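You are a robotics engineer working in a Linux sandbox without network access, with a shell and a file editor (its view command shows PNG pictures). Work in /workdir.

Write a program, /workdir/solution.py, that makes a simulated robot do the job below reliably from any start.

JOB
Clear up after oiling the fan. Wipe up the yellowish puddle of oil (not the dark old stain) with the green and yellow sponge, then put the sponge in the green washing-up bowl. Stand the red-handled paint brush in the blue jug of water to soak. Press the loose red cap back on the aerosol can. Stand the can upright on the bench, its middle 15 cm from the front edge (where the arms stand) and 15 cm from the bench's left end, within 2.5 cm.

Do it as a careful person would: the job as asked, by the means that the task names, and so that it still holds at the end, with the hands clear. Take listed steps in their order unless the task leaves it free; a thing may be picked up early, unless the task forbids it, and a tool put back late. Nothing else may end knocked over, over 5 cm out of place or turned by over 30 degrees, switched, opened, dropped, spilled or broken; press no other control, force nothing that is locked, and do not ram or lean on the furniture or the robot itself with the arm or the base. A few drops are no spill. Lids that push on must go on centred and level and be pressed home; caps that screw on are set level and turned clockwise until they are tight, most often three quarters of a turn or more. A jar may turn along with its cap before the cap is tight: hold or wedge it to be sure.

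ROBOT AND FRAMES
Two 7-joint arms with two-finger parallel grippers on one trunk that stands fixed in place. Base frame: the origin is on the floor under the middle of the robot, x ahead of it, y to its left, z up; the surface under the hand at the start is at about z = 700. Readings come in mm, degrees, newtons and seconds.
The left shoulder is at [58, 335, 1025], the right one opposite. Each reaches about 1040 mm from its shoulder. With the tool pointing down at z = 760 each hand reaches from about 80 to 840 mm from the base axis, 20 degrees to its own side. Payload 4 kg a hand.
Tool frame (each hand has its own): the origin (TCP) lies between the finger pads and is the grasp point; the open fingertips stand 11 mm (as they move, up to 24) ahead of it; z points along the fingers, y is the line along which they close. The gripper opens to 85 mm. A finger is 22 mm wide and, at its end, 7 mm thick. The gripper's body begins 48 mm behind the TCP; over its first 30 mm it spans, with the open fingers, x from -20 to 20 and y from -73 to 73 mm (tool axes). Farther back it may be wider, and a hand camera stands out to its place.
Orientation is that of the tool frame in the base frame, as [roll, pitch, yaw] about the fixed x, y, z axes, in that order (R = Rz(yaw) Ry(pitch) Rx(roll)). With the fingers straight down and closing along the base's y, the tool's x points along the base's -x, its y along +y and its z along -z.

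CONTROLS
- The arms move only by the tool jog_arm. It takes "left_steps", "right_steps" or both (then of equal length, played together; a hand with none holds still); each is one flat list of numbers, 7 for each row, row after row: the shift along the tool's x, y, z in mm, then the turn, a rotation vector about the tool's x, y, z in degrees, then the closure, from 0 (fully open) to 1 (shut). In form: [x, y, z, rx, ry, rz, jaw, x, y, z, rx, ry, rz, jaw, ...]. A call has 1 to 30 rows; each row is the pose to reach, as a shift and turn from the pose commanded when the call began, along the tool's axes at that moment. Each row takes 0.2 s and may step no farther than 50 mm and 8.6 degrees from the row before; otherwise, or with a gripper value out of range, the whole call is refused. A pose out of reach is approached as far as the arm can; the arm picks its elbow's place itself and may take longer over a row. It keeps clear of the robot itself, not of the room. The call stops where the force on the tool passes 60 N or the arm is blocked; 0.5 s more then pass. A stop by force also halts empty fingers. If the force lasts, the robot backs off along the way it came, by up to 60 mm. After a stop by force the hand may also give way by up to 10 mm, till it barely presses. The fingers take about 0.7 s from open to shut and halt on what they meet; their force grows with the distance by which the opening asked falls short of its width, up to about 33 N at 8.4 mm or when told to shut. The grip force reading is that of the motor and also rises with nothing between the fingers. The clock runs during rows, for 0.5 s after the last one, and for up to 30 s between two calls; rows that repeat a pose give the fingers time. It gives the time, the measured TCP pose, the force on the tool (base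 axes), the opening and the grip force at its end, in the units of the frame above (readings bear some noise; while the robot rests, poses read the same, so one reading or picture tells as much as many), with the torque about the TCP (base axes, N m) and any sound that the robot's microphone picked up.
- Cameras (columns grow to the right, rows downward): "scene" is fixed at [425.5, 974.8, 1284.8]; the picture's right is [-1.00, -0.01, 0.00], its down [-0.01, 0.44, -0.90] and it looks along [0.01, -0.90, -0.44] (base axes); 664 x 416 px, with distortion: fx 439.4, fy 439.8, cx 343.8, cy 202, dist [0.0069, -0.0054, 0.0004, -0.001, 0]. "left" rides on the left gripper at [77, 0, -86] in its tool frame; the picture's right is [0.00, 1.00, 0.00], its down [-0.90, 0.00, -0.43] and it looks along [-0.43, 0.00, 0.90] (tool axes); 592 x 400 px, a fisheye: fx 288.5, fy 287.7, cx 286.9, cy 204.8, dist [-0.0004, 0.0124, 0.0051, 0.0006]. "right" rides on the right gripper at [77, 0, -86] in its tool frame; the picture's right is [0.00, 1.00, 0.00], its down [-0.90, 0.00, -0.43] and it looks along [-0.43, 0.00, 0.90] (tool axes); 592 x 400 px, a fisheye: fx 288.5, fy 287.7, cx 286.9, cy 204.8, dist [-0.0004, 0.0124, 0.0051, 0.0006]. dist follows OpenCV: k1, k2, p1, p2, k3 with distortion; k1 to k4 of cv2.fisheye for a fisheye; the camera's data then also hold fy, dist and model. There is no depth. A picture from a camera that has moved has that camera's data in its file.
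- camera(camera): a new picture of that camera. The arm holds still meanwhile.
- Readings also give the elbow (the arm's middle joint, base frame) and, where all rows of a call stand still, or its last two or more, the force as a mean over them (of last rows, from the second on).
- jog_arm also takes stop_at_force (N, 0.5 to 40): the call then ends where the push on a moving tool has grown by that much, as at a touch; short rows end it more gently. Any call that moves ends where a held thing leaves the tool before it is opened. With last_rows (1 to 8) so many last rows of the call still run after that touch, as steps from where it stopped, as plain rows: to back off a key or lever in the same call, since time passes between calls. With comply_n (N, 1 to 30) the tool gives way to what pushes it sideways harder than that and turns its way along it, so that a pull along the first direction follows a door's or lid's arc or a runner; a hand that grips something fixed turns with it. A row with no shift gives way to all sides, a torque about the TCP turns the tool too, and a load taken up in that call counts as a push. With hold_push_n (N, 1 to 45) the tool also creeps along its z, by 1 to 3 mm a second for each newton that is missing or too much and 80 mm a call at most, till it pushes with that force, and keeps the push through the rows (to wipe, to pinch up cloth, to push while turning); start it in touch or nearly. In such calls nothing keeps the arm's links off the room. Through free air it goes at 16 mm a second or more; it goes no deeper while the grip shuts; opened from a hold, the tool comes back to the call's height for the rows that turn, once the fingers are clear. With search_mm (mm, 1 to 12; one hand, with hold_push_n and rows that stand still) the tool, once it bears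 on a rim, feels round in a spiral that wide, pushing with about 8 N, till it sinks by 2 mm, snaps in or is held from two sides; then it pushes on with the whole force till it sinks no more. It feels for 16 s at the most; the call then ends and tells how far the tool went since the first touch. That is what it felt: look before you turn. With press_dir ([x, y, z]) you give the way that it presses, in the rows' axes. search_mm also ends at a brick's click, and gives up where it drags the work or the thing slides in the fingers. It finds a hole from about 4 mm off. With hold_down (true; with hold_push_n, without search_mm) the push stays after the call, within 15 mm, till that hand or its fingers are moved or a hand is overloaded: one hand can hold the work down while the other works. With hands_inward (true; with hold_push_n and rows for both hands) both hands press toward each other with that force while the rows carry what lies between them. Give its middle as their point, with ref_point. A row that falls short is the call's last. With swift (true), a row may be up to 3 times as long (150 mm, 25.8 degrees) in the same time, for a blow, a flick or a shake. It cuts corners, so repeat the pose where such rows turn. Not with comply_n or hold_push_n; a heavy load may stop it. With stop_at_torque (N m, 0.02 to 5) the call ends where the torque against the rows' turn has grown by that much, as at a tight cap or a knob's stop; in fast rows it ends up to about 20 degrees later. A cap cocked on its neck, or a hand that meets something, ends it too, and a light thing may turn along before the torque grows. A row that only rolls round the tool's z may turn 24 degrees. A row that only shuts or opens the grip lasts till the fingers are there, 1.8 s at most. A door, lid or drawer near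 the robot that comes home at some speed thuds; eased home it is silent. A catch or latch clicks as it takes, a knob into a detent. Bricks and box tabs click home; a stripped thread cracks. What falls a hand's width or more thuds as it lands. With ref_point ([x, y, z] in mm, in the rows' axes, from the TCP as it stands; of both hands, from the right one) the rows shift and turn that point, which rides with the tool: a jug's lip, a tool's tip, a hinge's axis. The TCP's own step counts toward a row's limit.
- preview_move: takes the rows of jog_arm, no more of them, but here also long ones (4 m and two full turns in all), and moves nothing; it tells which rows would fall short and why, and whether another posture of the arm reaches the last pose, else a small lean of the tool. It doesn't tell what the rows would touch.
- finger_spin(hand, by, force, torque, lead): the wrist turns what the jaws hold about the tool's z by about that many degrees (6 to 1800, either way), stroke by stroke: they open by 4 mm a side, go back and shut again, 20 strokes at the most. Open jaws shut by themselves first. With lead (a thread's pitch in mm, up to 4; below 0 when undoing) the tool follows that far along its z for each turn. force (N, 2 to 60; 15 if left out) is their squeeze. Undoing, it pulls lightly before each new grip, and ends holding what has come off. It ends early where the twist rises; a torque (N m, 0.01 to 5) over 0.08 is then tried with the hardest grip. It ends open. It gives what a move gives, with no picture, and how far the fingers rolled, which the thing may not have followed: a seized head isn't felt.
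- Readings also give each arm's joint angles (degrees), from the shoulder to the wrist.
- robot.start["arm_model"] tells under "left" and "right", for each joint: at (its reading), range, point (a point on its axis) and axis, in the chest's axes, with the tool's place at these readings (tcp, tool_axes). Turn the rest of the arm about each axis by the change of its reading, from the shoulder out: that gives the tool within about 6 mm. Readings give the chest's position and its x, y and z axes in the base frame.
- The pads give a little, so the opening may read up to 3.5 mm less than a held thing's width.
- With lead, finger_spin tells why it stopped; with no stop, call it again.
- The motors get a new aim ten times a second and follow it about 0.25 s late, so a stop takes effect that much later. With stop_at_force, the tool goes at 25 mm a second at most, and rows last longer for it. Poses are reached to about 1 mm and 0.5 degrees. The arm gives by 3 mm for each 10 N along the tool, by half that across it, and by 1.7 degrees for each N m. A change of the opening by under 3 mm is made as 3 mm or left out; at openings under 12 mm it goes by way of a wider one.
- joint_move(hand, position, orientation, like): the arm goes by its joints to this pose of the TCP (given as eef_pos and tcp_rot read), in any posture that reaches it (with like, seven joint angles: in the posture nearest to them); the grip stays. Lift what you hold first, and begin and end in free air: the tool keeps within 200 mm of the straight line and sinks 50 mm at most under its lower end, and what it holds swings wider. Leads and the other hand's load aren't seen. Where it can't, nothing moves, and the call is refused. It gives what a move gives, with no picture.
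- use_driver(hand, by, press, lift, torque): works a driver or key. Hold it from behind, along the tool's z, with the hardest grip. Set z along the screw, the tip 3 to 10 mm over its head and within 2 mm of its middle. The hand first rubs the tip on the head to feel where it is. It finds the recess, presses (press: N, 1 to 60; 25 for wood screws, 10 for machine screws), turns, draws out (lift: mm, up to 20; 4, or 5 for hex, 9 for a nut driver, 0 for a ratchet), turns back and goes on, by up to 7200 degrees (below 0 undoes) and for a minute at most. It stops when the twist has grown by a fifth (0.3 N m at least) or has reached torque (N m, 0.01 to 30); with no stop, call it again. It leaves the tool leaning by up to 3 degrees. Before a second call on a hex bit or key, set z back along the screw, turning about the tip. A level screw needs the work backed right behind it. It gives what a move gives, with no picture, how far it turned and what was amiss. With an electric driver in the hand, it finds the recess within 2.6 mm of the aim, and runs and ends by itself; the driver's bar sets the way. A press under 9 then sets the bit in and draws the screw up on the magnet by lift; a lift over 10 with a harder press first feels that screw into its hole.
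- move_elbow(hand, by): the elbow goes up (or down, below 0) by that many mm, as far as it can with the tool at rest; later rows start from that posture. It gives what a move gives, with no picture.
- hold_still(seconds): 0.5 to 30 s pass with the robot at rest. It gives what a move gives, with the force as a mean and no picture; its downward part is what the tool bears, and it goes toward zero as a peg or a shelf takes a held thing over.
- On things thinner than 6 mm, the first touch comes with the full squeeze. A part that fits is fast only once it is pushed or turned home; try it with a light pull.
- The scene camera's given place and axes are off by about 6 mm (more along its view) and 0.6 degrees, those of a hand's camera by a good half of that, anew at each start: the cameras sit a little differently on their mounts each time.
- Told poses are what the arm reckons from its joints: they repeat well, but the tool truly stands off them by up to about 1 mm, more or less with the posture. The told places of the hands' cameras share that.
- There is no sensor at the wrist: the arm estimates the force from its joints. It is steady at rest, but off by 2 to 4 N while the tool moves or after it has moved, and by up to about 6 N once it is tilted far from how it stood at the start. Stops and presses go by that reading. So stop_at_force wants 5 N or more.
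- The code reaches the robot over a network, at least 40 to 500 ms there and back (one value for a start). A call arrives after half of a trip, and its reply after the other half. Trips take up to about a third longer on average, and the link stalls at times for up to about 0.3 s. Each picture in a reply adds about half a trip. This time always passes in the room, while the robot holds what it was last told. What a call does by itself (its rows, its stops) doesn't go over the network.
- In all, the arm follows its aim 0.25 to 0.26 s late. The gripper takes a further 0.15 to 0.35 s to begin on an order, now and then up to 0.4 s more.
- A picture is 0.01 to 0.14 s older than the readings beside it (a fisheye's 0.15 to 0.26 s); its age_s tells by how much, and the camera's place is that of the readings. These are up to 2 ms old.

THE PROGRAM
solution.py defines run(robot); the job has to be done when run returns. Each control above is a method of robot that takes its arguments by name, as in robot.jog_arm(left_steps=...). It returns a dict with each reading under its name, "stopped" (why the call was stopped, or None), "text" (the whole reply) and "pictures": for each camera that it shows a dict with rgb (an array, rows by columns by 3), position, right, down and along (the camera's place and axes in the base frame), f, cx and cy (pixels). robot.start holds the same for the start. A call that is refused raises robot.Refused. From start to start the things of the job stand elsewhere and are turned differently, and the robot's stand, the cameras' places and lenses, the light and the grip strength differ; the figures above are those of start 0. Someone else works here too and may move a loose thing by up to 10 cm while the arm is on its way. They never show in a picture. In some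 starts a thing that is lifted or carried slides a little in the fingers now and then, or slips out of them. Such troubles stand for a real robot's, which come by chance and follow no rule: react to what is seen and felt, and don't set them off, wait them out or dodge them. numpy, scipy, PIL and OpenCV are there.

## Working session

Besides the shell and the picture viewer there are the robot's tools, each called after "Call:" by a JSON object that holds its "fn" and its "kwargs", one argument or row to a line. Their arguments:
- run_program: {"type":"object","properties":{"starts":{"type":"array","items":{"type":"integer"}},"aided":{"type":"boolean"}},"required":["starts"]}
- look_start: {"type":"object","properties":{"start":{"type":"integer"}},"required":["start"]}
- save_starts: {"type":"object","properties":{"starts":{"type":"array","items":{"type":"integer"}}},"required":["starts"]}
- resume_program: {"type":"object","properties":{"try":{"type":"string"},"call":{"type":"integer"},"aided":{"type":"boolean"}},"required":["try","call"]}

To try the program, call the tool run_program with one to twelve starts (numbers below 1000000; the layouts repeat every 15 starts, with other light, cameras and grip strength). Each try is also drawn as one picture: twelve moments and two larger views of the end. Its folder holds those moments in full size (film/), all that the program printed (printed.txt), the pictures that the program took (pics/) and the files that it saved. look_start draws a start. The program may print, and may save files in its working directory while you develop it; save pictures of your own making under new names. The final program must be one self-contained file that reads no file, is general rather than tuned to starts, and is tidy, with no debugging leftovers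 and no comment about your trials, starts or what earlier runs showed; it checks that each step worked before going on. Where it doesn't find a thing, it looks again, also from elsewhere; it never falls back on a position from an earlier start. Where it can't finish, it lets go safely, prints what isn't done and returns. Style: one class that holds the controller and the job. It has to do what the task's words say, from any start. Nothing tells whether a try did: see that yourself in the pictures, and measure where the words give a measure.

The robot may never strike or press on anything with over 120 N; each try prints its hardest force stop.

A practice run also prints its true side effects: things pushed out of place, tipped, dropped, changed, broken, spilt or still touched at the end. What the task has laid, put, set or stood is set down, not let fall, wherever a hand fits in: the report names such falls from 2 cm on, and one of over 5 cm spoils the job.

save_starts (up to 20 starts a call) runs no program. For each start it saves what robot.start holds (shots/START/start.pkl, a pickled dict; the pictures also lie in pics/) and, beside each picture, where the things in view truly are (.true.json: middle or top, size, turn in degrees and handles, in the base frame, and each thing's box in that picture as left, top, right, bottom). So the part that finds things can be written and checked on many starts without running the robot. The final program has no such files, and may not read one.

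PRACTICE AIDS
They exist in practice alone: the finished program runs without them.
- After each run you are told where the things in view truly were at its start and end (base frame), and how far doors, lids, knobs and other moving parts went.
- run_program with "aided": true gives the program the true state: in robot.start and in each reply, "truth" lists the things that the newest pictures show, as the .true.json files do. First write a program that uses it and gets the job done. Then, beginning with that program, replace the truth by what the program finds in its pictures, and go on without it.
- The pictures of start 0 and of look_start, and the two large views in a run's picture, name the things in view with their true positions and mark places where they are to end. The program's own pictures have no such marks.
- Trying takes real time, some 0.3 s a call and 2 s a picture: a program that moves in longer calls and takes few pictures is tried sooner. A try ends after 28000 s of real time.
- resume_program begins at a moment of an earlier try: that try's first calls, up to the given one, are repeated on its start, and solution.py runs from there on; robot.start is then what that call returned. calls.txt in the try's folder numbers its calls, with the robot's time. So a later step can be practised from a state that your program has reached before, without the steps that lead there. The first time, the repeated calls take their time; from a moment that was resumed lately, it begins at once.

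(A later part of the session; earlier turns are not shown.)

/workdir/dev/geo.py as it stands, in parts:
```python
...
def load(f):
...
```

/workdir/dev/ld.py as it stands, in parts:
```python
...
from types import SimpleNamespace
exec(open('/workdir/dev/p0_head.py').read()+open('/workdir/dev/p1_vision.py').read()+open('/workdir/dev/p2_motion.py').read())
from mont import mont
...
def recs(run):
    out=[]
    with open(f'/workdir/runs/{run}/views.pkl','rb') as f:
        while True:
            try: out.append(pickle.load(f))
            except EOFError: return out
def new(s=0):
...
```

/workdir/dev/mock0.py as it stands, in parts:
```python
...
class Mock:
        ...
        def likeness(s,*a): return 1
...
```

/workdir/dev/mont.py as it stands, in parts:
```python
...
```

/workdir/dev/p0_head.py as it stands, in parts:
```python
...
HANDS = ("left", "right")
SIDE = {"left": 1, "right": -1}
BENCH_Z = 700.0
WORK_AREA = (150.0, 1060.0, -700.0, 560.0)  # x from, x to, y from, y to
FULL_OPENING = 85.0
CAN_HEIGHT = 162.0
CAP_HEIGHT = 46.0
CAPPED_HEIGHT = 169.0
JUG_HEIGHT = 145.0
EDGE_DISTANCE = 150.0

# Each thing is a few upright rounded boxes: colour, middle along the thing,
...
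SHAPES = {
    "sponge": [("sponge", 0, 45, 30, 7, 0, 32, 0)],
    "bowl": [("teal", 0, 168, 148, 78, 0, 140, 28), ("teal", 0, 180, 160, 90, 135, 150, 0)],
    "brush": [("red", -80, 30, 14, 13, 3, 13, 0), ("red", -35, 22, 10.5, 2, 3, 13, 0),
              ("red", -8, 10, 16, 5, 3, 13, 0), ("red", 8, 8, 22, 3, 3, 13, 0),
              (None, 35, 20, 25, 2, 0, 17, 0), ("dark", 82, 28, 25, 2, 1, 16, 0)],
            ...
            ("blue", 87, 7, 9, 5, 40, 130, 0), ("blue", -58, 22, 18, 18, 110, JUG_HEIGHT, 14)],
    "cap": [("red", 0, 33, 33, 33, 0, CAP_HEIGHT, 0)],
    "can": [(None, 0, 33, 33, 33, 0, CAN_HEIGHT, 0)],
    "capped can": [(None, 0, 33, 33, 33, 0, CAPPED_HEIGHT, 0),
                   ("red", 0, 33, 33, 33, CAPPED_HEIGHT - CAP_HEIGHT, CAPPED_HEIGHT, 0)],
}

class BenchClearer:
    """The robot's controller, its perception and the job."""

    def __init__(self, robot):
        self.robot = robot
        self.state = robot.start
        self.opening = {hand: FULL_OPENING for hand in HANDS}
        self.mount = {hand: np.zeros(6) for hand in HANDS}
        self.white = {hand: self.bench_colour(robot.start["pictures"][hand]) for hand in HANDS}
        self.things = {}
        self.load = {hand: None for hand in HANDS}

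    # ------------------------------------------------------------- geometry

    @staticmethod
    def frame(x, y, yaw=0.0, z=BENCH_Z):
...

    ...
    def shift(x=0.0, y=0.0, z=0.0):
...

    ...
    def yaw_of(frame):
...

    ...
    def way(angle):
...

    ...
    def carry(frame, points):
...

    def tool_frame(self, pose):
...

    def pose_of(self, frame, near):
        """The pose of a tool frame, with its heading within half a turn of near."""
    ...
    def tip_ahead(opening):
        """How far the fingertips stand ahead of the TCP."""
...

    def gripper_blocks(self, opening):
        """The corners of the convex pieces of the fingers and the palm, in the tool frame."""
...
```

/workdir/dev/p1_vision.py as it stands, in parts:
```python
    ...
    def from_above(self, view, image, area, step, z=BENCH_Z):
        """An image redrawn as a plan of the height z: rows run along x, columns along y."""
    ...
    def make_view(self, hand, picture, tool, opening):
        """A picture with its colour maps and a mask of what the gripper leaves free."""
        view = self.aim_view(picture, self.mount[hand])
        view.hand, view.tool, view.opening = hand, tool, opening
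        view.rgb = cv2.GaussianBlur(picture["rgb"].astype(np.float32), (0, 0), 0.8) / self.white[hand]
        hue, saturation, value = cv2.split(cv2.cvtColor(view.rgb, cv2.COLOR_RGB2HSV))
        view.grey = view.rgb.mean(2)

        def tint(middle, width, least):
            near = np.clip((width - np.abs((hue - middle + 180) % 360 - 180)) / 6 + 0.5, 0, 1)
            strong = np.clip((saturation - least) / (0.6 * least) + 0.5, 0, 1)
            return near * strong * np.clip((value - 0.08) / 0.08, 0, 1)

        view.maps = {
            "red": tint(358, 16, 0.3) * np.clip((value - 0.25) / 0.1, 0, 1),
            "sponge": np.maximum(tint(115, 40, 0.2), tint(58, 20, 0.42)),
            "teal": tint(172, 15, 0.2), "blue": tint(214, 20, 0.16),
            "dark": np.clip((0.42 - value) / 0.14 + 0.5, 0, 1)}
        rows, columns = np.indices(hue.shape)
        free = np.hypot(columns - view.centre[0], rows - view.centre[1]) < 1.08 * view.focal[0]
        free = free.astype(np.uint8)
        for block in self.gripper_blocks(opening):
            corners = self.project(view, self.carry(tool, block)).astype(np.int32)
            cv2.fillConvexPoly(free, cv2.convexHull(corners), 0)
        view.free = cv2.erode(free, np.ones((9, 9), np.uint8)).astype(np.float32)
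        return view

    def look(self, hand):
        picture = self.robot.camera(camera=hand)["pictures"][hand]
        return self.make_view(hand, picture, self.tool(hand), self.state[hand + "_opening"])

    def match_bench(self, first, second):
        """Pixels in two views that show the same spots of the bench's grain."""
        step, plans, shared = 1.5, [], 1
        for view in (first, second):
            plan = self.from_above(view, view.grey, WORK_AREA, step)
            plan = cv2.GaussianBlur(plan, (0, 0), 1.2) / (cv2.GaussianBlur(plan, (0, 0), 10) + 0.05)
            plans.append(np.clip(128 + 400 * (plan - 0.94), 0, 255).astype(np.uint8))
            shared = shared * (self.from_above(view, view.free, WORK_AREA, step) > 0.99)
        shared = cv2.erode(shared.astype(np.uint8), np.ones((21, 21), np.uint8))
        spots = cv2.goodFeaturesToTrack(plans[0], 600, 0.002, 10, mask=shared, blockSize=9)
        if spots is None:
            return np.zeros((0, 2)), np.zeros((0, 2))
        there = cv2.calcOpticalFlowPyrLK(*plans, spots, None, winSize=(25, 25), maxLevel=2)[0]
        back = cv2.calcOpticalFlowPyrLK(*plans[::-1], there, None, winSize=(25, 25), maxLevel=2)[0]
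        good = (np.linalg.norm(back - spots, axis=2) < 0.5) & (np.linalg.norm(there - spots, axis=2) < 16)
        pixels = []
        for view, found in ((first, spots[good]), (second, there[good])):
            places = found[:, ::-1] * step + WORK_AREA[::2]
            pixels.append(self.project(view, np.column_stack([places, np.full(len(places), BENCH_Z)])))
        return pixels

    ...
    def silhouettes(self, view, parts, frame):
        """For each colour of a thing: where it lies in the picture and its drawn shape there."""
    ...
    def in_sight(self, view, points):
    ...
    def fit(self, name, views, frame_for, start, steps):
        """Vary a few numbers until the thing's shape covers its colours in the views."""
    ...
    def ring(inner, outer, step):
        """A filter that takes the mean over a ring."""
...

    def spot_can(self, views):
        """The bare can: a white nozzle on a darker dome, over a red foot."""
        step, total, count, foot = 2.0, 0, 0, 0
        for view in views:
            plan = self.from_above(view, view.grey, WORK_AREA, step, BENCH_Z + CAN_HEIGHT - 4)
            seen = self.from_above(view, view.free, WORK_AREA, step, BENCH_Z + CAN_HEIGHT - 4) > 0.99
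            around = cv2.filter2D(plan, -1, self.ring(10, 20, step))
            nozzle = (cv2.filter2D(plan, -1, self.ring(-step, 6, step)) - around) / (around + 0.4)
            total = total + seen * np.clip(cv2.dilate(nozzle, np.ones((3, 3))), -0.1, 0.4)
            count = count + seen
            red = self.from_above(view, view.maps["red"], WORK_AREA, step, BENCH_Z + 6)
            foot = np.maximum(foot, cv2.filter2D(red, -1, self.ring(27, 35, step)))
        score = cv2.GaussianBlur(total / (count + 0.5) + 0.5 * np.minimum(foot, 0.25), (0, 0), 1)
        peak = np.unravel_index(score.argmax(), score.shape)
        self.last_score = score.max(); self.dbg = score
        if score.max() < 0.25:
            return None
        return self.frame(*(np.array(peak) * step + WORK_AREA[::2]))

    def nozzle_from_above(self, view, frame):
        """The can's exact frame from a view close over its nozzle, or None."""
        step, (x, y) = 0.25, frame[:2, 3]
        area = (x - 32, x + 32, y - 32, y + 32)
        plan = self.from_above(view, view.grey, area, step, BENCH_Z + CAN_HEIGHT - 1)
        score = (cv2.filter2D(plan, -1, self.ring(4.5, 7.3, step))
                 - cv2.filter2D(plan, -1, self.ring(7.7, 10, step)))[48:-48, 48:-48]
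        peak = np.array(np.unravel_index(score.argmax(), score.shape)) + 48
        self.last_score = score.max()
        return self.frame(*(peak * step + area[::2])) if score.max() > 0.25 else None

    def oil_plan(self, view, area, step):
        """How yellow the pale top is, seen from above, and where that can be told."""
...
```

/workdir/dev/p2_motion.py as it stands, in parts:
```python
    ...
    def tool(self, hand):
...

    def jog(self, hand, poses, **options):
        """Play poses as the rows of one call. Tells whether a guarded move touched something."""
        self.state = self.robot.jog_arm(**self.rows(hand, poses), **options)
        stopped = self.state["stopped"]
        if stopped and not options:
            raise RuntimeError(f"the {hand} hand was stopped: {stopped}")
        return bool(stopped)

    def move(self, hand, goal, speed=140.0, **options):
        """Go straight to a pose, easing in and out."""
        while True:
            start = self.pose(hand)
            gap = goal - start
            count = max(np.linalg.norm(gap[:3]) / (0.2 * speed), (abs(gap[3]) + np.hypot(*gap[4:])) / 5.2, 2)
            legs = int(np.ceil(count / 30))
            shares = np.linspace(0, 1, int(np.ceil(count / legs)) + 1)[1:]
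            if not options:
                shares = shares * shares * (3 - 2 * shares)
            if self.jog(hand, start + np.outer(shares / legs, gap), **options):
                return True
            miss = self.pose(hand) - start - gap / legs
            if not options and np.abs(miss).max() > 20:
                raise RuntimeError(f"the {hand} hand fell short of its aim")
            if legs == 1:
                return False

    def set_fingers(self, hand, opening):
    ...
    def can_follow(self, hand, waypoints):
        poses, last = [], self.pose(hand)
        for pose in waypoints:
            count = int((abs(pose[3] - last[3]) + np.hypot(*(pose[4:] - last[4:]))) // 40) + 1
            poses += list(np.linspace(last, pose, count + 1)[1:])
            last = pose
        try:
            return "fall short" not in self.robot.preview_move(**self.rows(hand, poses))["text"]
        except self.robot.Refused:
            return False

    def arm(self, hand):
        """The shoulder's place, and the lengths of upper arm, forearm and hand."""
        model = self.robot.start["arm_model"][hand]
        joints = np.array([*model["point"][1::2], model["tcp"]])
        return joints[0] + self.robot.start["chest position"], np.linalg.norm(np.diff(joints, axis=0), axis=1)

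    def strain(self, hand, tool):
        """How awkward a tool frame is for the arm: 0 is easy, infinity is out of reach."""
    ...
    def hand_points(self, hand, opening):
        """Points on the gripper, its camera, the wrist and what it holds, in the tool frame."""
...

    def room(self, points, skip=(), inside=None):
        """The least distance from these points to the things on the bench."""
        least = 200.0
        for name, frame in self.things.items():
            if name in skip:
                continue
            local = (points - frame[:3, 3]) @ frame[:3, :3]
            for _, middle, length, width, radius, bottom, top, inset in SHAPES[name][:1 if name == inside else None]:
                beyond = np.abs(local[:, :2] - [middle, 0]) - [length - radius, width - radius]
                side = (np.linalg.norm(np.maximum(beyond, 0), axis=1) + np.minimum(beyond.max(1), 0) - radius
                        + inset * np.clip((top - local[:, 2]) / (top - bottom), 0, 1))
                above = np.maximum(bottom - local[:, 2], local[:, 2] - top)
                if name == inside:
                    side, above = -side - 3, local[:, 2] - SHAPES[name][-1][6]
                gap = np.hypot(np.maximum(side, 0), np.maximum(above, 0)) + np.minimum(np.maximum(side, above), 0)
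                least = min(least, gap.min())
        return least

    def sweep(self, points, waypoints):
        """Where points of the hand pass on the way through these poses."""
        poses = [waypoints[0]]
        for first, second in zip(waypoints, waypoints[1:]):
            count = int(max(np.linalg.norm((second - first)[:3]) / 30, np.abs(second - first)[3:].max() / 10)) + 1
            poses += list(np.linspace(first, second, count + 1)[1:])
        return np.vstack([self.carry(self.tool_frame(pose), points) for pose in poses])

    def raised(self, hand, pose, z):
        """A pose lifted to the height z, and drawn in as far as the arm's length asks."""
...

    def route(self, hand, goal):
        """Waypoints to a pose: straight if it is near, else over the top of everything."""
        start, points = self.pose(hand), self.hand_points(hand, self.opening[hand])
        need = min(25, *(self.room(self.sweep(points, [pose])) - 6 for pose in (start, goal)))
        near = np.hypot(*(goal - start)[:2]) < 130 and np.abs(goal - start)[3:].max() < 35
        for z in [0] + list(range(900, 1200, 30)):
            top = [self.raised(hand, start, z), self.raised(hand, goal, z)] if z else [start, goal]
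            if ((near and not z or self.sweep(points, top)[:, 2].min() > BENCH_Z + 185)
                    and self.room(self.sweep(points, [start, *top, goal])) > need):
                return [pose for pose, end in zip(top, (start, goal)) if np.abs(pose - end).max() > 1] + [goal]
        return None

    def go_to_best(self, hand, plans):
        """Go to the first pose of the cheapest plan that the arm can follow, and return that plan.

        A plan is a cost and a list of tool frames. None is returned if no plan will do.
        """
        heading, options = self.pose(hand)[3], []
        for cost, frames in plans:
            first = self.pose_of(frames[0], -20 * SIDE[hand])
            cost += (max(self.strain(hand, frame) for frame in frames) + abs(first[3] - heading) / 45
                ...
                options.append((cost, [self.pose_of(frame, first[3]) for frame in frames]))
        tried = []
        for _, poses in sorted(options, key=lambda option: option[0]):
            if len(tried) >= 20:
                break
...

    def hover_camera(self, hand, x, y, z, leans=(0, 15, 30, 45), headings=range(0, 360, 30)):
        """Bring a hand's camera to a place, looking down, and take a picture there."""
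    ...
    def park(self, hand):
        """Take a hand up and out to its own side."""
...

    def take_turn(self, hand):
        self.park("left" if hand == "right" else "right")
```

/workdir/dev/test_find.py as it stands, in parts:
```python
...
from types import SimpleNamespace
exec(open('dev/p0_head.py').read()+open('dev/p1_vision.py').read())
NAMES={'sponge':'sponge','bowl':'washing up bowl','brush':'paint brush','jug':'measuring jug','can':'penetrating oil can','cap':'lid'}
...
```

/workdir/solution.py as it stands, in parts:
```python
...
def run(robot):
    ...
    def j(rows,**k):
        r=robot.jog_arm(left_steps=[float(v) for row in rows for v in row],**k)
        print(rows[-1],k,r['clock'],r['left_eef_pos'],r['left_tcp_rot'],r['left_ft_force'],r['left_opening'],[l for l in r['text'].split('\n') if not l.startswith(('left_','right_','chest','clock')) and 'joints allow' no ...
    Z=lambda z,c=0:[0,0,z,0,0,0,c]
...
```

View /tmp/m.png

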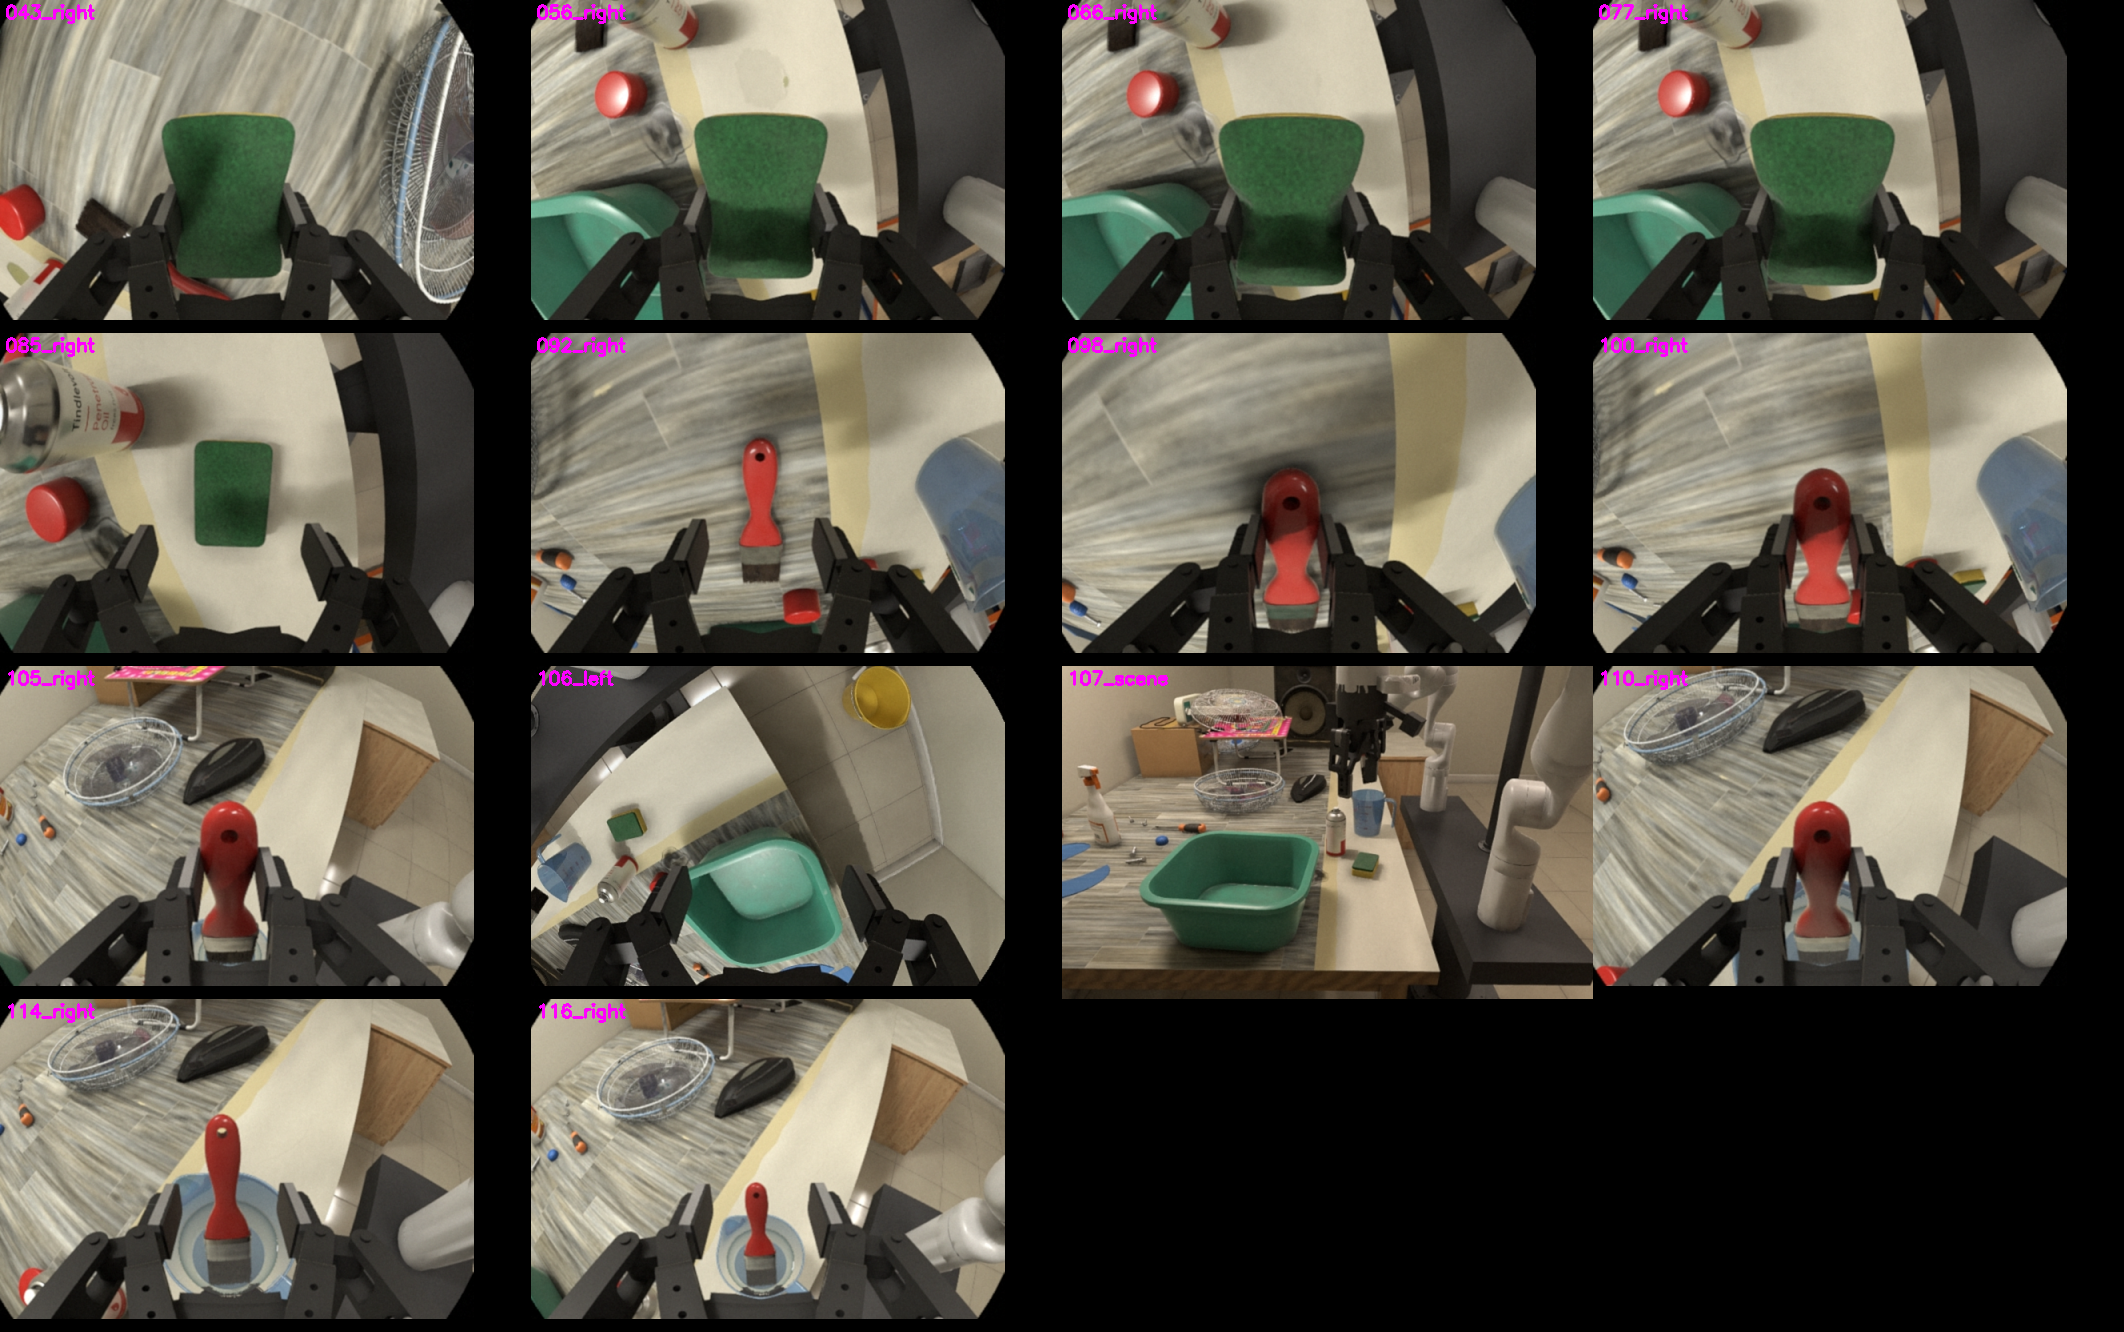

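```bash
cd /workdir && cat > dev/t5.py <<'EOF'
import sys; sys.path.insert(0,'/workdir/dev')
from ld import *
def spot_corner(self, views):
    """The frame of the bench's front left corner, or None: there the pale top ends in two straight steps."""
    step, area = 2.0, (100.0, 700.0, -200.0, 700.0)
    total, count = 0, 0
    for view in views:
        plan = cv2.GaussianBlur(self.from_above(view, view.rgb, area, step), (0, 0), 1)
        grey = plan.mean(2)
        seen = cv2.erode(self.from_above(view, view.free, area, step), np.ones((7, 7))) > 0.99
        pale = ((grey > 0.6) & (np.ptp(plan, axis=2) < 0.08 * grey)).astype(np.float32)
        steps = [np.clip(1 - np.roll(grey, 2 * way, axis) / (np.roll(grey, -2 * way, axis) + 0.02), 0, 0.25)
                 * np.roll(cv2.erode(pale, np.ones((7, 7))), -6 * way, axis) for axis, way in ((0, 1), (1, -1))]
        total, count = total + seen * np.array(steps), count + seen
    edges = (total / (count + 0.3)).astype(np.float32)
    best, best_score = None, 0.04
    for yaw in range(-8, 9):
        turn = cv2.getRotationMatrix2D((250, 100), yaw, 1)
        front, end = [cv2.warpAffine(edge, turn, edge.shape[::-1]) for edge in edges]
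        score = np.sqrt(cv2.blur(front, (160, 1), anchor=(159, 0), borderType=cv2.BORDER_CONSTANT)
                        * cv2.blur(end, (1, 75), anchor=(0, 0), borderType=cv2.BORDER_CONSTANT) + 1e-6)
        score = cv2.GaussianBlur(score, (0, 0), 1)
        peak = np.unravel_index(score.argmax(), score.shape)
        if score.max() > best_score:
            place = (cv2.invertAffineTransform(turn) @ [peak[1], peak[0], 1])[::-1] * step + area[::2]
            best, best_score = self.frame(*place, -yaw), score.max()
    self.last_score=best_score
    return best
BenchClearer.spot_corner=spot_corner
def truth(s):
    T={t['name']:t for k in ('left','right','scene') for t in json.load(open(f'shots/{s}/pics/000_{k}.true.json'))['things']}
    return np.array(T['clear left end of the bench']['top'][:2])+[-255,270]
for run,s in (('004_start0',0),('004_start1',1),('004_start4',4)):
    R=recs(run); b=new(s)
    b.mount['left']=R[-1][5]
    V=[view(b,r,False) for r in R[4:8]]
    t=time.time(); f=b.spot_corner(V); print(run,f[:2,3]-truth(s),b.yaw_of(f),b.last_score,time.time()-t)
for s in range(15):
    b=new(s); d=b.robot.start; V=[]
    for h in HANDS: V.append(b.make_view(h,d['pictures'][h],b.tool(h),85))
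    f=b.spot_corner(V); print(s, None if f is None else (f[:2,3]-truth(s),round(b.yaw_of(f))),round(float(b.last_score),3))
print('in hand')
for run,s in (('003_start0',0),('004_start0',0),('004_start1',1),('004_start4',4)):
    b=new(s)
    for r in recs(run):
        if r[8]:
            v=view(b,r); name,hold=r[8]
            ff=lambda x,z,p: v.tool@b.shift(x,0,z)@b.turn('y',p)@hold
            val=b.fit(name,[v],ff,[0,0,0],[4,4,4])
            print(run,r[0],name,val,b.likeness(v,name,ff(0,0,0)),b.likeness(v,name,ff(*val)))
EOF
python3 dev/t5.py
```

```text
004_start0 [ 0. -2.] 0.0 0.19879246 0.23515033721923828
004_start1 [2.95 4.48] -1.0 0.20935266 0.18969321250915527
004_start4 [0. 0.] 0.0 0.20816089 0.19507265090942383
0 (array([-6.,  2.]), 0) 0.156
1 (array([ 0., -4.]), 0) 0.194
2 (array([ 2., -2.]), 0) 0.153
3 (array([ 8.52, -4.73]), -1) 0.134
4 (array([ 0., -2.]), 0) 0.166
5 (array([-2.,  8.]), 0) 0.176
6 (array([-4.,  4.]), 0) 0.177
7 (array([ 2., -2.]), 0) 0.108
8 (array([ 2., -2.]), 0) 0.179
9 (array([-4., -2.]), 0) 0.155
10 (array([-6., -4.]), 0) 0.174
11 (array([-2., -2.]), 0) 0.188
12 (array([ 0., -2.]), 0) 0.186
13 (array([ 2., -4.]), 0) 0.109
14 (array([-0.21,  2.54]), -1) 0.174
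in hand
003_start0 34 sponge [ 1.27 -2.44 -1.44] 0.9063412547111511 0.9582889080047607
003_start0 36 sponge [ 0.75  2.81 -0.62] 0.9293838739395142 0.9528281688690186
003_start0 46 sponge [ 2.25  1.78 -0.92] 0.6397444009780884 0.9636455178260803
003_start0 54 sponge [ 3.61 -6.25 -1.  ] 0.4396435022354126 0.8895441889762878
003_start0 62 sponge [ 3.5  -6.6  -0.45] 0.42740893363952637 0.9290965795516968
003_start0 79 brush [-0.98  3.63 -2.83] 0.5629826784133911 0.8385762572288513
003_start0 81 brush [-1.44  7.56 -4.58] 0.38794049620628357 0.8360252380371094
003_start0 85 brush [-2.49 15.59 -7.34] 0.20996002852916718 0.8047735691070557
003_start0 90 brush [-3.39 17.92 -7.77] 0.25678378343582153 0.6739004850387573
004_start0 43 cap [-1.15  8.09 -5.41] 0.7444403171539307 0.8139599561691284
004_start0 45 cap [ 0.05  7.61 -7.04] 0.8869900107383728 0.9658995270729065
004_start0 50 cap [-1.51  7.77 -4.64] 0.8758137822151184 0.9551045298576355
004_start0 54 cap [-0.89  6.41 -4.28] 0.901565670967102 0.9671919345855713
004_start0 59 cap [-18.34  12.17  30.65] 0.6778208017349243 0.8180132508277893
004_start1 43 cap [-2.17  5.59 -1.3 ] 0.9253641963005066 0.9644601941108704
004_start1 45 cap [-1.62  5.7  -2.71] 0.9308117032051086 0.9703781008720398
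004_start1 50 cap [-0.82  5.83 -3.79] 0.8905671238899231 0.9328143000602722
004_start1 54 cap [-1.14  4.61 -2.35] 0.9411501884460449 0.9752083420753479
004_start1 59 cap [-17.54  11.77  25.31] 0.80780428647995 0.8032506108283997
004_start4 42 cap [-0.4   5.49 -6.05] 0.9364309906959534 0.9882950782775879
004_start4 44 cap [-0.9   5.39 -4.84] 0.9356897473335266 0.984370231628418
004_start4 49 cap [-1.05  5.81 -6.3 ] 0.9227309226989746 0.9674494862556458
004_start4 53 cap [-0.73  3.8  -1.67] 0.9558104872703552 0.9835581183433533
004_start4 58 cap [ -2.12   9.18 -14.12] 0.7999725937843323 0.789159893989563
```

```bash
cd /workdir && python3 - <<'EOF'
import re
p=open('dev/p1_vision.py').read()
p=p.replace('''tint(358, 16, 0.3) * np.clip((value - 0.25) / 0.1, 0, 1)''','''tint(358, 16, 0.3) * np.clip((value * saturation - 0.09) / 0.05, 0, 1)''')
open('dev/p1_vision.py','w').write(p)
p=open('dev/p0_head.py').read()
p=p.replace('CAPPED_HEIGHT = 169.0','CAPPED_HEIGHT = 176.0')
p=p.replace('''    "cap": [("red", 0, 33, 33, 33, 0, CAP_HEIGHT, 0)],''','''    "cap": [("red", 0, 33, 33, 33, 0, CAP_HEIGHT - 4, 0), ("red", 0, 30, 30, 30, 0, CAP_HEIGHT, 0)],''')
p=p.replace('''                   ("red", 0, 33, 33, 33, CAPPED_HEIGHT - CAP_HEIGHT, CAPPED_HEIGHT, 0)],''','''                   ("red", 0, 33, 33, 33, CAPPED_HEIGHT - CAP_HEIGHT, CAPPED_HEIGHT - 4, 0),
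                   ("red", 0, 30, 30, 30, CAPPED_HEIGHT - CAP_HEIGHT, CAPPED_HEIGHT, 0)],''')
open('dev/p0_head.py','w').write(p)
EOF
python3 dev/t5.py | sed -n '/in hand/,$p'; python3 dev/test_find.py 0 1 2 3 4 5 6 7 8 9 10 11 12 13 14 | cut -c1-200; python3 dev/mont.py /tmp/m.png 4 0.8 runs/004_start1/pics/0{39,51,53,59,64,72}_left.png runs/004_start0/pics/0{62,68}_left.png
```

```text
in hand
003_start0 34 sponge [ 1.27 -2.44 -1.44] 0.9063412547111511 0.9582889080047607
003_start0 36 sponge [ 0.75  2.81 -0.62] 0.9293838739395142 0.9528281688690186
003_start0 46 sponge [ 2.25  1.78 -0.92] 0.6397444009780884 0.9636455178260803
003_start0 54 sponge [ 3.61 -6.25 -1.  ] 0.4396435022354126 0.8895441889762878
003_start0 62 sponge [ 3.5  -6.6  -0.45] 0.42740893363952637 0.9290965795516968
003_start0 79 brush [-0.54  4.36 -3.38] 0.6168962717056274 0.9639344811439514
003_start0 81 brush [-0.77  5.36 -3.93] 0.4436420798301697 0.9504087567329407
003_start0 85 brush [-1.03  8.95 -4.95] 0.2580065131187439 0.4285649359226227
003_start0 90 brush [-2.36 13.62 -6.36] 0.3116690516471863 0.8243299126625061
004_start0 43 cap [-0.4   4.9  -4.79] 0.9288238883018494 0.9864151477813721
004_start0 45 cap [-0.08  4.44 -4.56] 0.9346501231193542 0.9861682057380676
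004_start0 50 cap [ 0.31  4.31 -6.13] 0.932738721370697 0.9847489595413208
004_start0 54 cap [-0.77  3.03 -2.12] 0.9553892016410828 0.9902209043502808
004_start0 59 cap [-11.28  -3.87  13.28] 0.533387303352356 0.9340061545372009
004_start1 43 cap [-1.11  2.28 -1.25] 0.957496166229248 0.9771171808242798
004_start1 45 cap [-1.04  2.27 -1.19] 0.9579083323478699 0.9767777323722839
004_start1 50 cap [ 0.09  2.55 -3.43] 0.9572854042053223 0.9796869158744812
004_start1 54 cap [-1.24  1.33  0.77] 0.9745283722877502 0.9855070114135742
004_start1 59 cap [-7.82 -7.03  6.53] 0.61467045545578 0.9847694635391235
004_start4 42 cap [ 0.42  1.98 -5.35] 0.9598378539085388 0.9881123304367065
004_start4 44 cap [-0.12  2.03 -4.04] 0.9584974050521851 0.9839028120040894
004_start4 49 cap [-0.03  2.36 -6.29] 0.9443199038505554 0.9604474306106567
004_start4 53 cap [-0.5   0.26  1.07] 0.9783770442008972 0.9796662330627441
004_start4 58 cap [-3.36 -6.08  1.57] 0.7027432322502136 0.955437183380127
0 sponge: -5,-1 q0.88 | bowl: -3,3 0d q0.94 | brush: -6,-2 0d q0.82 | jug: 7,-5 2d q0.72 | can: -1,-1 q0.40/0.28 | cap: -4,0 q0.85 pud (array([-133., -118.]), 2936) 1.8s
1 sponge: 2,-6 q0.91 | bowl: 11,-5 -5d q0.90 | brush: 2,-3 0d q0.86 | jug: -10,-14 2d q0.79 | can: 1,-6 q0.42/0.27 | cap: 0,-4 q0.84 pud (array([-125., -114.]), 2976) 1.6s
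2 sponge: 2,-5 q0.94 | bowl: 2,-2 180d q0.96 | brush: 3,-5 -0d q0.84 | jug: 10,-11 -1d q0.82 | can: 0,-2 q0.35/0.29 | cap: 1,-4 q0.87 pud (array([-122., -113.]), 3612) 2.3s
3 sponge: -1,-5 q0.91 | bowl: 3,-2 -1d q0.96 | brush: 3,-6 -0d q0.87 | jug: -3,-16 -1d q0.82 | can: 0,-6 q0.43/0.31 | cap: 1,-4 q0.93 pud (array([-122., -114.]), 3000) 1.8s
4 sponge: 1,1 q0.92 | bowl: NONE 0.45 | brush: -1,2 0d q0.79 | jug: 19,-2 147d q0.79 | can: 1,1 q0.36/0.28 | cap: 0,2 q0.89 pud (array([-125., -107.]), 2936) 1.5s
5 sponge: -2,4 q0.90 | bowl: 16,9 -96d q0.83 | brush: -5,5 1d q0.78 | jug: 1,-9 0d q0.86 | can: 0,2 q0.38/0.34 | cap: -2,5 q0.90 pud (array([-125., -106.]), 2836) 2.1s
6 sponge: 0,-1 q0.91 | bowl: 6,-0 -1d q0.96 | brush: -0,1 -0d q0.87 | jug: 3,-18 0d q0.86 | can: -3,0 q0.35/0.26 | cap: -3,1 q0.89 pud (array([-130., -107.]), 3180) 1.5s
7 sponge: -2,1 q0.91 | bowl: 5,-4 -3d q0.96 | brush: 1,-0 0d q0.84 | jug: 6,-16 0d q0.86 | can: -1,0 q0.40/0.32 | cap: -1,-1 q0.94 pud (array([-124., -111.]), 2988) 1.6s
8 sponge: -6,1 q0.83 | bowl: 12,-7 -7d q0.94 | brush: -4,0 -0d q0.83 | jug: 2,16 -2d q0.85 | can: 1,4 q0.36/0.32 | cap: -2,2 q0.92 pud (array([-127., -109.]), 2900) 1.7s
9 sponge: -8,-3 q0.69 | bowl: 8,-3 180d q0.92 | brush: -7,-3 -0d q0.77 | jug: -7,6 -1d q0.85 | can: -3,-3 q0.31/0.26 | cap: -5,0 q0.88 pud (array([-131., -108.]), 3108) 1.6s
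10 sponge: -4,-4 q0.91 | bowl: 1,-3 1d q0.96 | brush: -5,-5 -0d q0.87 | jug: -20,-27 -122d q0.67 | can: -3,-3 q0.41/0.27 | cap: -5,-4 q0.92 pud (array([-131., -116.]), 2960) 1.9s
11 sponge: -1,2 q0.90 | bowl: 9,-1 0d q0.90 | brush: -6,-2 -0d q0.78 | jug: -4,9 -1d q0.80 | can: -1,-2 q0.38/0.29 | cap: -4,-0 q0.90 pud (array([-130., -111.]), 3008) 1.9s
12 sponge: 4,-0 q0.93 | bowl: 7,-3 -179d q0.95 | brush: 1,-0 1d q0.80 | jug: -8,-10 4d q0.85 | can: 1,-1 q0.35/0.30 | cap: 0,-0 q0.88 pud (array([-125., -111.]), 3088) 1.7s
13 sponge: 2,-5 q0.91 | bowl: 1,-4 -179d q0.97 | brush: 0,-9 0d q0.83 | jug: -9,-27 0d q0.79 | can: -1,-7 q0.42/0.28 | cap: 0,-5 q0.91 pud (array([-126., -116.]), 2840) 1.9s
14 sponge: 3,1 q0.85 | bowl: NONE 0.45 | brush: 1,-0 1d q0.84 | jug: -8,3 2d q0.83 | can: 0,-1 q0.32/0.27 | cap: -2,-1 q0.83 pud (array([-126., -107.]), 3040) 1.8s
```

View /tmp/m.png

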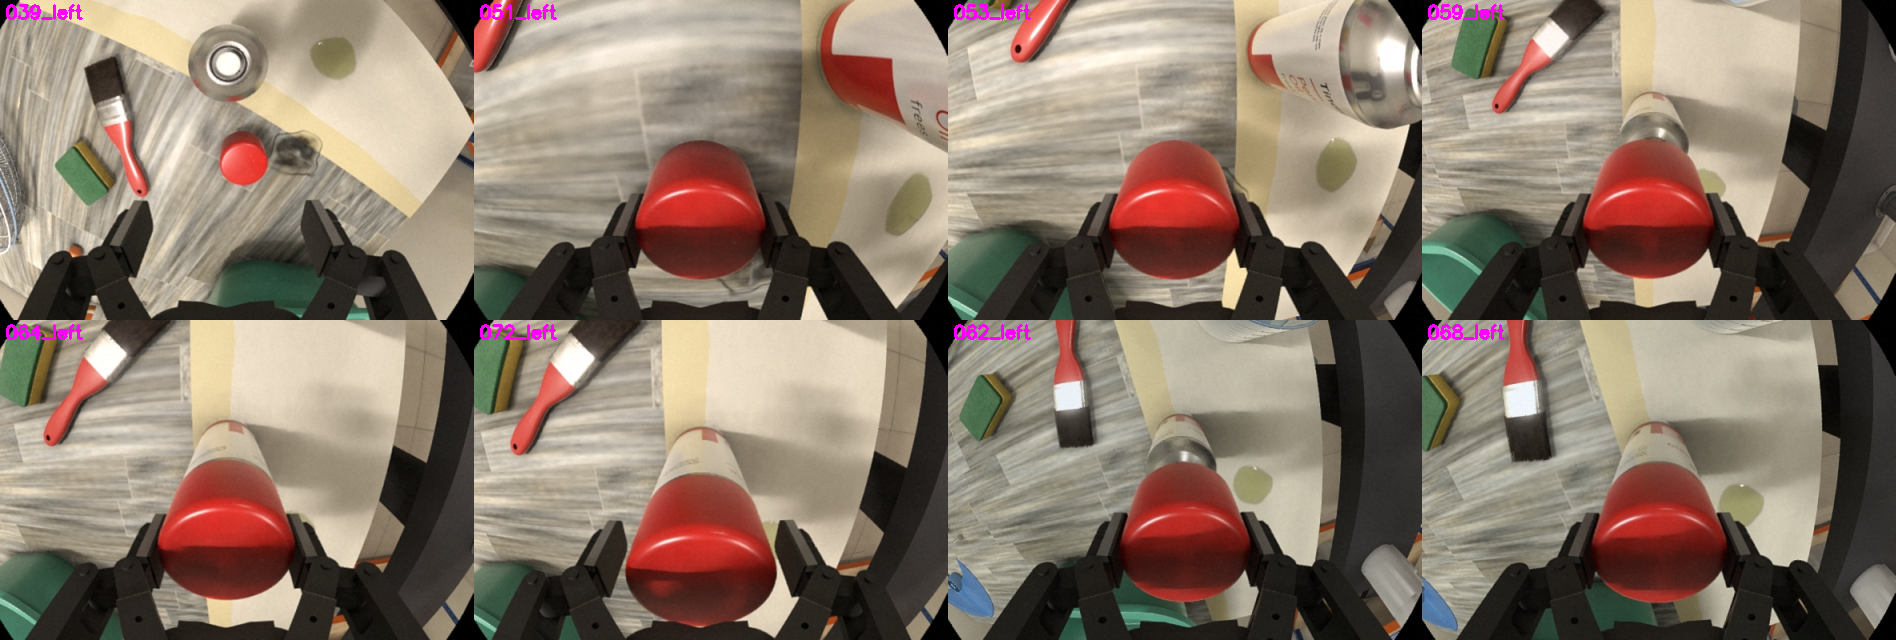

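```bash
cd /workdir && cp dev/p0_head.py dev/old_p0.py && cp dev/p1_vision.py dev/old_p1.py && cp dev/p2_motion.py dev/old_p2.py && python3 - <<'EOF'
p=open('dev/p0_head.py').read()
p=p.replace('''EDGE_DISTANCE = 150.0
''','''BOWL_FLOOR = 7.0
EDGE_DISTANCE = 150.0
OVERHEAD_Z = 910.0  # the fingers clear every thing from here up
CAN_LIFT = 12.0

# Places from which the hand cameras look over the bench: x, y, z, heading.
TOURS = {"left": [(330, 280, 1170, -130), (520, -40, 1020, -70), (680, 60, 1180, 0)],
         "right": [(400, -330, 1170, 120), (520, -200, 1000, 60), (700, -170, 1150, 0)]}
''')
p=p.replace('''

class BenchClearer:''','''
# The opening before the grip, the width held, the opening asked, the fingertips' height.
GRIPS = {"sponge": (82, 48, 44, 12), "brush": (60, 26, 0, 2),
         "cap": (85, 66, 60, 14), "capped can": (85, 66, 58, 140)}

# Ways to take a thing: turns that are equally good, then places along it, skews, pitches
# and rolls, the best first. Fine grips suit its use, rough ones only serve to move it.
ANY_TURN = range(0, 360, 15)
FINE = {"sponge": ((0, 180), (0, -12), (0,), (15, 22, 8), (0,)),
        "brush": ((180,), (-75,), (0,), (-15, -8, 0, 8, 15), (0,)),
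        "cap": (ANY_TURN, (0,), (0,), (0,), (0,)),
        "capped can": (ANY_TURN, (0,), (0,), (0,), (0,))}
ROUGH = {"sponge": ((0, 180), (0, -22, 22), (0, -14, 14), (10, -10, -25, 25, 35, 45), (0, -8, 8, -16, 16)),
         "brush": ((0, 180), (-40, -75), (0,), (0, -15, 15, -30, 30, 42), (0, -8, 8)),
         "cap": (ANY_TURN, (0,), (0,), (0, 12, 24, 36), (0,)),
         "capped can": (ANY_TURN, (0,), (0,), (0, 12, 24), (0,))}


class BenchClearer:''')
p=p.replace('''        self.load = {hand: None for hand in HANDS}
''','''        self.load = {hand: None for hand in HANDS}
        self.active = "right"
        self.corner = self.oil = self.elbow_room = None
''')
open('dev/p0_head.py','w').write(p)

p=open('dev/p1_vision.py').read()
p=p.replace('''    def look(self, hand):
        picture = self.robot.camera(camera=hand)["pictures"][hand]
        return self.make_view(hand, picture, self.tool(hand), self.state[hand + "_opening"])
''','''    def look(self, hand):
        """Take a picture. What the hand holds is measured in it and then masked out."""
        picture = self.robot.camera(camera=hand)["pictures"][hand]
        view = self.make_view(hand, picture, self.tool(hand), self.state[hand + "_opening"])
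        if self.load[hand]:
            self.measure_hold(view)
            name, hold = self.load[hand]
            parts = {None: [self.outline(part) for part in SHAPES[name]]}
            for _, box, shape in self.silhouettes(view, parts, view.tool @ hold):
                view.free[box] *= cv2.dilate(shape, np.ones((15, 15))) == 0
        return view

    def measure_hold(self, view):
        """Note how the load lies in the fingers, if it has slid."""
        name, hold = self.load[view.hand]

        def slid(x, z, pitch):
            return view.tool @ self.shift(x, 0, z) @ self.turn("y", pitch) @ hold

        slide = self.fit(name, [view], slid, [0, 0, 0], [4, 0, 4] if name == "brush" else [4, 4, 0])
        old, new = (self.likeness(view, name, slid(*values)) or 0 for values in ([0, 0, 0], slide))
        if (np.abs(slide) > [3, 6, 4]).any() and new > max(old + 0.05, 0.4):
            self.load[view.hand] = name, np.linalg.inv(view.tool) @ slid(*slide)
''')
i=p.index('    def spot_can(self, views):'); j=p.index('    def nozzle_from_above')
p=p[:i]+'''    def can_scores(self, views):
        """A plan of how much each place looks like the bare can: a white nozzle over a red foot."""
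        step, total, count, foot = 2.0, 0, 0, 0
        for view in views:
            plan = self.from_above(view, view.grey, WORK_AREA, step, BENCH_Z + CAN_HEIGHT - 4)
            seen = self.from_above(view, view.free, WORK_AREA, step, BENCH_Z + CAN_HEIGHT - 4) > 0.99
            around = cv2.filter2D(plan, -1, self.ring(10, 20, step))
            nozzle = (cv2.filter2D(plan, -1, self.ring(-step, 6, step)) - around) / (around + 0.4)
            total = total + seen * np.clip(cv2.dilate(nozzle, np.ones((3, 3))), -0.1, 0.4)
            count = count + seen
            red = self.from_above(view, view.maps["red"] * view.free, WORK_AREA, step, BENCH_Z + 6)
            foot = np.maximum(foot, cv2.filter2D(red, -1, self.ring(27, 35, step)))
        scores = cv2.GaussianBlur(total / (count + 0.5) + 0.5 * np.minimum(foot, 0.25), (0, 0), 1)
        places = np.moveaxis(np.indices(scores.shape), 0, -1) * step + WORK_AREA[::2]
        for name in {"cap", "jug", "brush", "bowl"} & set(self.things):
            scores[np.linalg.norm(places - self.things[name][:2, 3], axis=2) < 50] = 0
        return places.reshape(-1, 2), scores.ravel()

    def spot_can(self, views):
        places, scores = self.can_scores(views)
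        self.last_score = scores.max()
        return self.frame(*places[scores.argmax()]) if scores.max() > 0.31 else None

'''+p[j:]
p+='''
    def oil_left(self, view):
        """Points at or near the puddle that a close view still shows oily."""
        step, low, high = 1.0, self.oil.min(0) - 45, self.oil.max(0) + 45
        area = (low[0], high[0], low[1], high[1])
        yellow, usable, redder = self.oil_plan(view, area, step)
        near = np.zeros(yellow.shape, np.uint8)
        near[tuple((self.oil - low).astype(int).T)] = 1
        near = cv2.distanceTransform(1 - near, cv2.DIST_L2, 3)
        if usable[near < 3].mean() < 0.8:
            raise RuntimeError("the place of the puddle is hidden")
        yellow = yellow - np.percentile(yellow[usable], 35)
        other = (~usable | ((yellow > 0.05) & (redder > 0.02))).astype(np.uint8)
        other = cv2.dilate(cv2.morphologyEx(other, cv2.MORPH_OPEN, np.ones((5, 5))), np.ones((15, 15)))
        oily = ((yellow > 0.04) & (other == 0) & (near < 35)).astype(np.uint8)
        return np.argwhere(cv2.morphologyEx(oily, cv2.MORPH_OPEN, np.ones((3, 3)))) * step + low

    def spot_corner(self, views):
        """The frame of the bench's front left corner, or None: the pale top ends there in two steps."""
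        step, area = 2.0, (100.0, 700.0, -200.0, 700.0)
        total, count = 0, 0
        for view in views:
            plan = cv2.GaussianBlur(self.from_above(view, view.rgb, area, step), (0, 0), 1)
            grey = plan.mean(2)
            seen = cv2.erode(self.from_above(view, view.free, area, step), np.ones((7, 7))) > 0.99
            pale = cv2.erode(np.float32((grey > 0.6) & (np.ptp(plan, axis=2) < 0.08 * grey)), np.ones((7, 7)))
            drops = [np.clip(1 - np.roll(grey, 2 * way, axis) / (np.roll(grey, -2 * way, axis) + 0.02), 0, 0.25)
                     * np.roll(pale, -6 * way, axis) for axis, way in ((0, 1), (1, -1))]
            total, count = total + seen * np.array(drops), count + seen
        edges = np.float32(total / (count + 0.3))
        best, best_score = None, 0.07
        for yaw in np.arange(-8, 8.5, 0.5):
            turn = cv2.getRotationMatrix2D((250, 100), yaw, 1)
            front, end = (cv2.warpAffine(edge, turn, edge.shape[::-1]) for edge in edges)
            score = np.sqrt(cv2.blur(front, (160, 1), anchor=(159, 0), borderType=cv2.BORDER_CONSTANT)
                            * cv2.blur(end, (1, 75), anchor=(0, 0), borderType=cv2.BORDER_CONSTANT) + 1e-6)
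            _, score, _, peak = cv2.minMaxLoc(cv2.GaussianBlur(score, (0, 0), 1.5))
            if score > best_score:
                place = (cv2.invertAffineTransform(turn) @ [*peak, 1])[::-1] * step + area[::2]
                best, best_score = self.frame(*place, -yaw), score
        self.last_score = best_score
        return best

    def bare_top(self, views):
        """A plan, in steps of 2 mm, of how far the clean pale top stretches round each place."""
        bare = False
        for view in views:
            yellow, usable, _ = self.oil_plan(view, WORK_AREA, 2.0)
            bare = bare | (usable & (np.abs(yellow) < 0.06))
        places = np.moveaxis(np.indices(bare.shape), 0, -1) * 2.0 + WORK_AREA[::2]
        local = (places - self.corner[:2, 3]) @ self.corner[:2, :2]
        bare &= (local[..., 0] > 10) & (local[..., 1] < -10)
        bare = cv2.morphologyEx(bare.astype(np.uint8), cv2.MORPH_CLOSE, np.ones((5, 5)))
        cv2.fillConvexPoly(bare, cv2.convexHull(np.int32((self.oil - WORK_AREA[::2])[:, ::-1] / 2)), 0)
        return 2.0 * cv2.distanceTransform(bare, cv2.DIST_L2, 3)
'''
open('dev/p1_vision.py','w').write(p)

p=open('dev/p2_motion.py').read()
i=p.index('    def jog(self'); j=p.index('    def move(self')
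p=p[:i]+'''    def gripping(self, hand):
        return self.state[hand + "_grasp_force"] > 1.5 and self.state[hand + "_opening"] > 8

    def jog(self, hand, poses, **options):
        """Play poses as the rows of one call. Tells whether a guarded move touched something."""
        self.state = self.robot.jog_arm(**self.rows(hand, poses), **options)
        stopped = self.state["stopped"]
        if self.load[hand] and not self.gripping(hand):
            name, self.load[hand] = self.load[hand][0], None
            raise RuntimeError(f"the {name} slipped out of the {hand} hand")
        if stopped and not ("stop_at_force" in options and "as much as was asked" in stopped):
            raise RuntimeError(f"the {hand} hand was stopped: {stopped}")
        return bool(stopped)

'''+p[j:]
i=p.index('    def room(self'); j=p.index('    def sweep(self')
p=p[:i]+'''    def room(self, points, skip=()):
        """The least distance from these points to the things on the bench. The bowl is hollow."""
        least = 200.0
        for name, frame in self.things.items():
            if name in skip:
                continue
            local = (points - frame[:3, 3]) @ frame[:3, :3]
            sides = []
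            for _, middle, length, width, radius, bottom, top, inset in SHAPES[name]:
                beyond = np.abs(local[:, :2] - [middle, 0]) - [length - radius, width - radius]
                side = (np.linalg.norm(np.maximum(beyond, 0), axis=1) + np.minimum(beyond.max(1), 0) - radius
                        + inset * np.clip((top - local[:, 2]) / (top - bottom), 0, 1))
                sides.append((side, np.maximum(bottom - local[:, 2], local[:, 2] - top)))
            gap = min(self.least_gap(*pair) for pair in sides)
            if name == "bowl":
                gap = max(gap, self.least_gap(-sides[0][0] - 4, local[:, 2] - SHAPES[name][-1][6]))
            least = min(least, gap)
        return least

    @staticmethod
    def least_gap(side, above):
        return (np.hypot(np.maximum(side, 0), np.maximum(above, 0)) + np.minimum(np.maximum(side, above), 0)).min()

'''+p[j:]
i=p.index('    def route(self'); j=p.index('    def go_to_best(self')
p=p[:i]+'''    def route(self, hand, goal):
        """Waypoints to a pose: straight if it is near, else over the top. The can is carried low."""
        start, points = self.pose(hand), self.hand_points(hand, self.opening[hand])
        need = min(25, *(self.room(self.sweep(points, [pose])) - 6 for pose in (start, goal)))
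        gap, routes = goal - start, []
        if self.holds(hand, "capped can"):
            aside = np.array([-gap[1], gap[0], 0, 0, 0, 0]) / (np.hypot(*gap[:2]) + 1)
            bends = [start + share * gap + offset * aside
                     for offset in (-50, 50, -100, 100, -150, 150) for share in (0.5, 0.15)]
            routes = [[]] + [[bend] for bend in bends if bend[0] > self.corner[0, 3] + 40]
        elif np.hypot(*gap[:2]) < 130 and np.abs(gap[3:]).max() < 35:
            routes = [[]]
        for z in range(int(OVERHEAD_Z), 1200, 30):
            top = [self.raised(hand, start, z), self.raised(hand, goal, z)]
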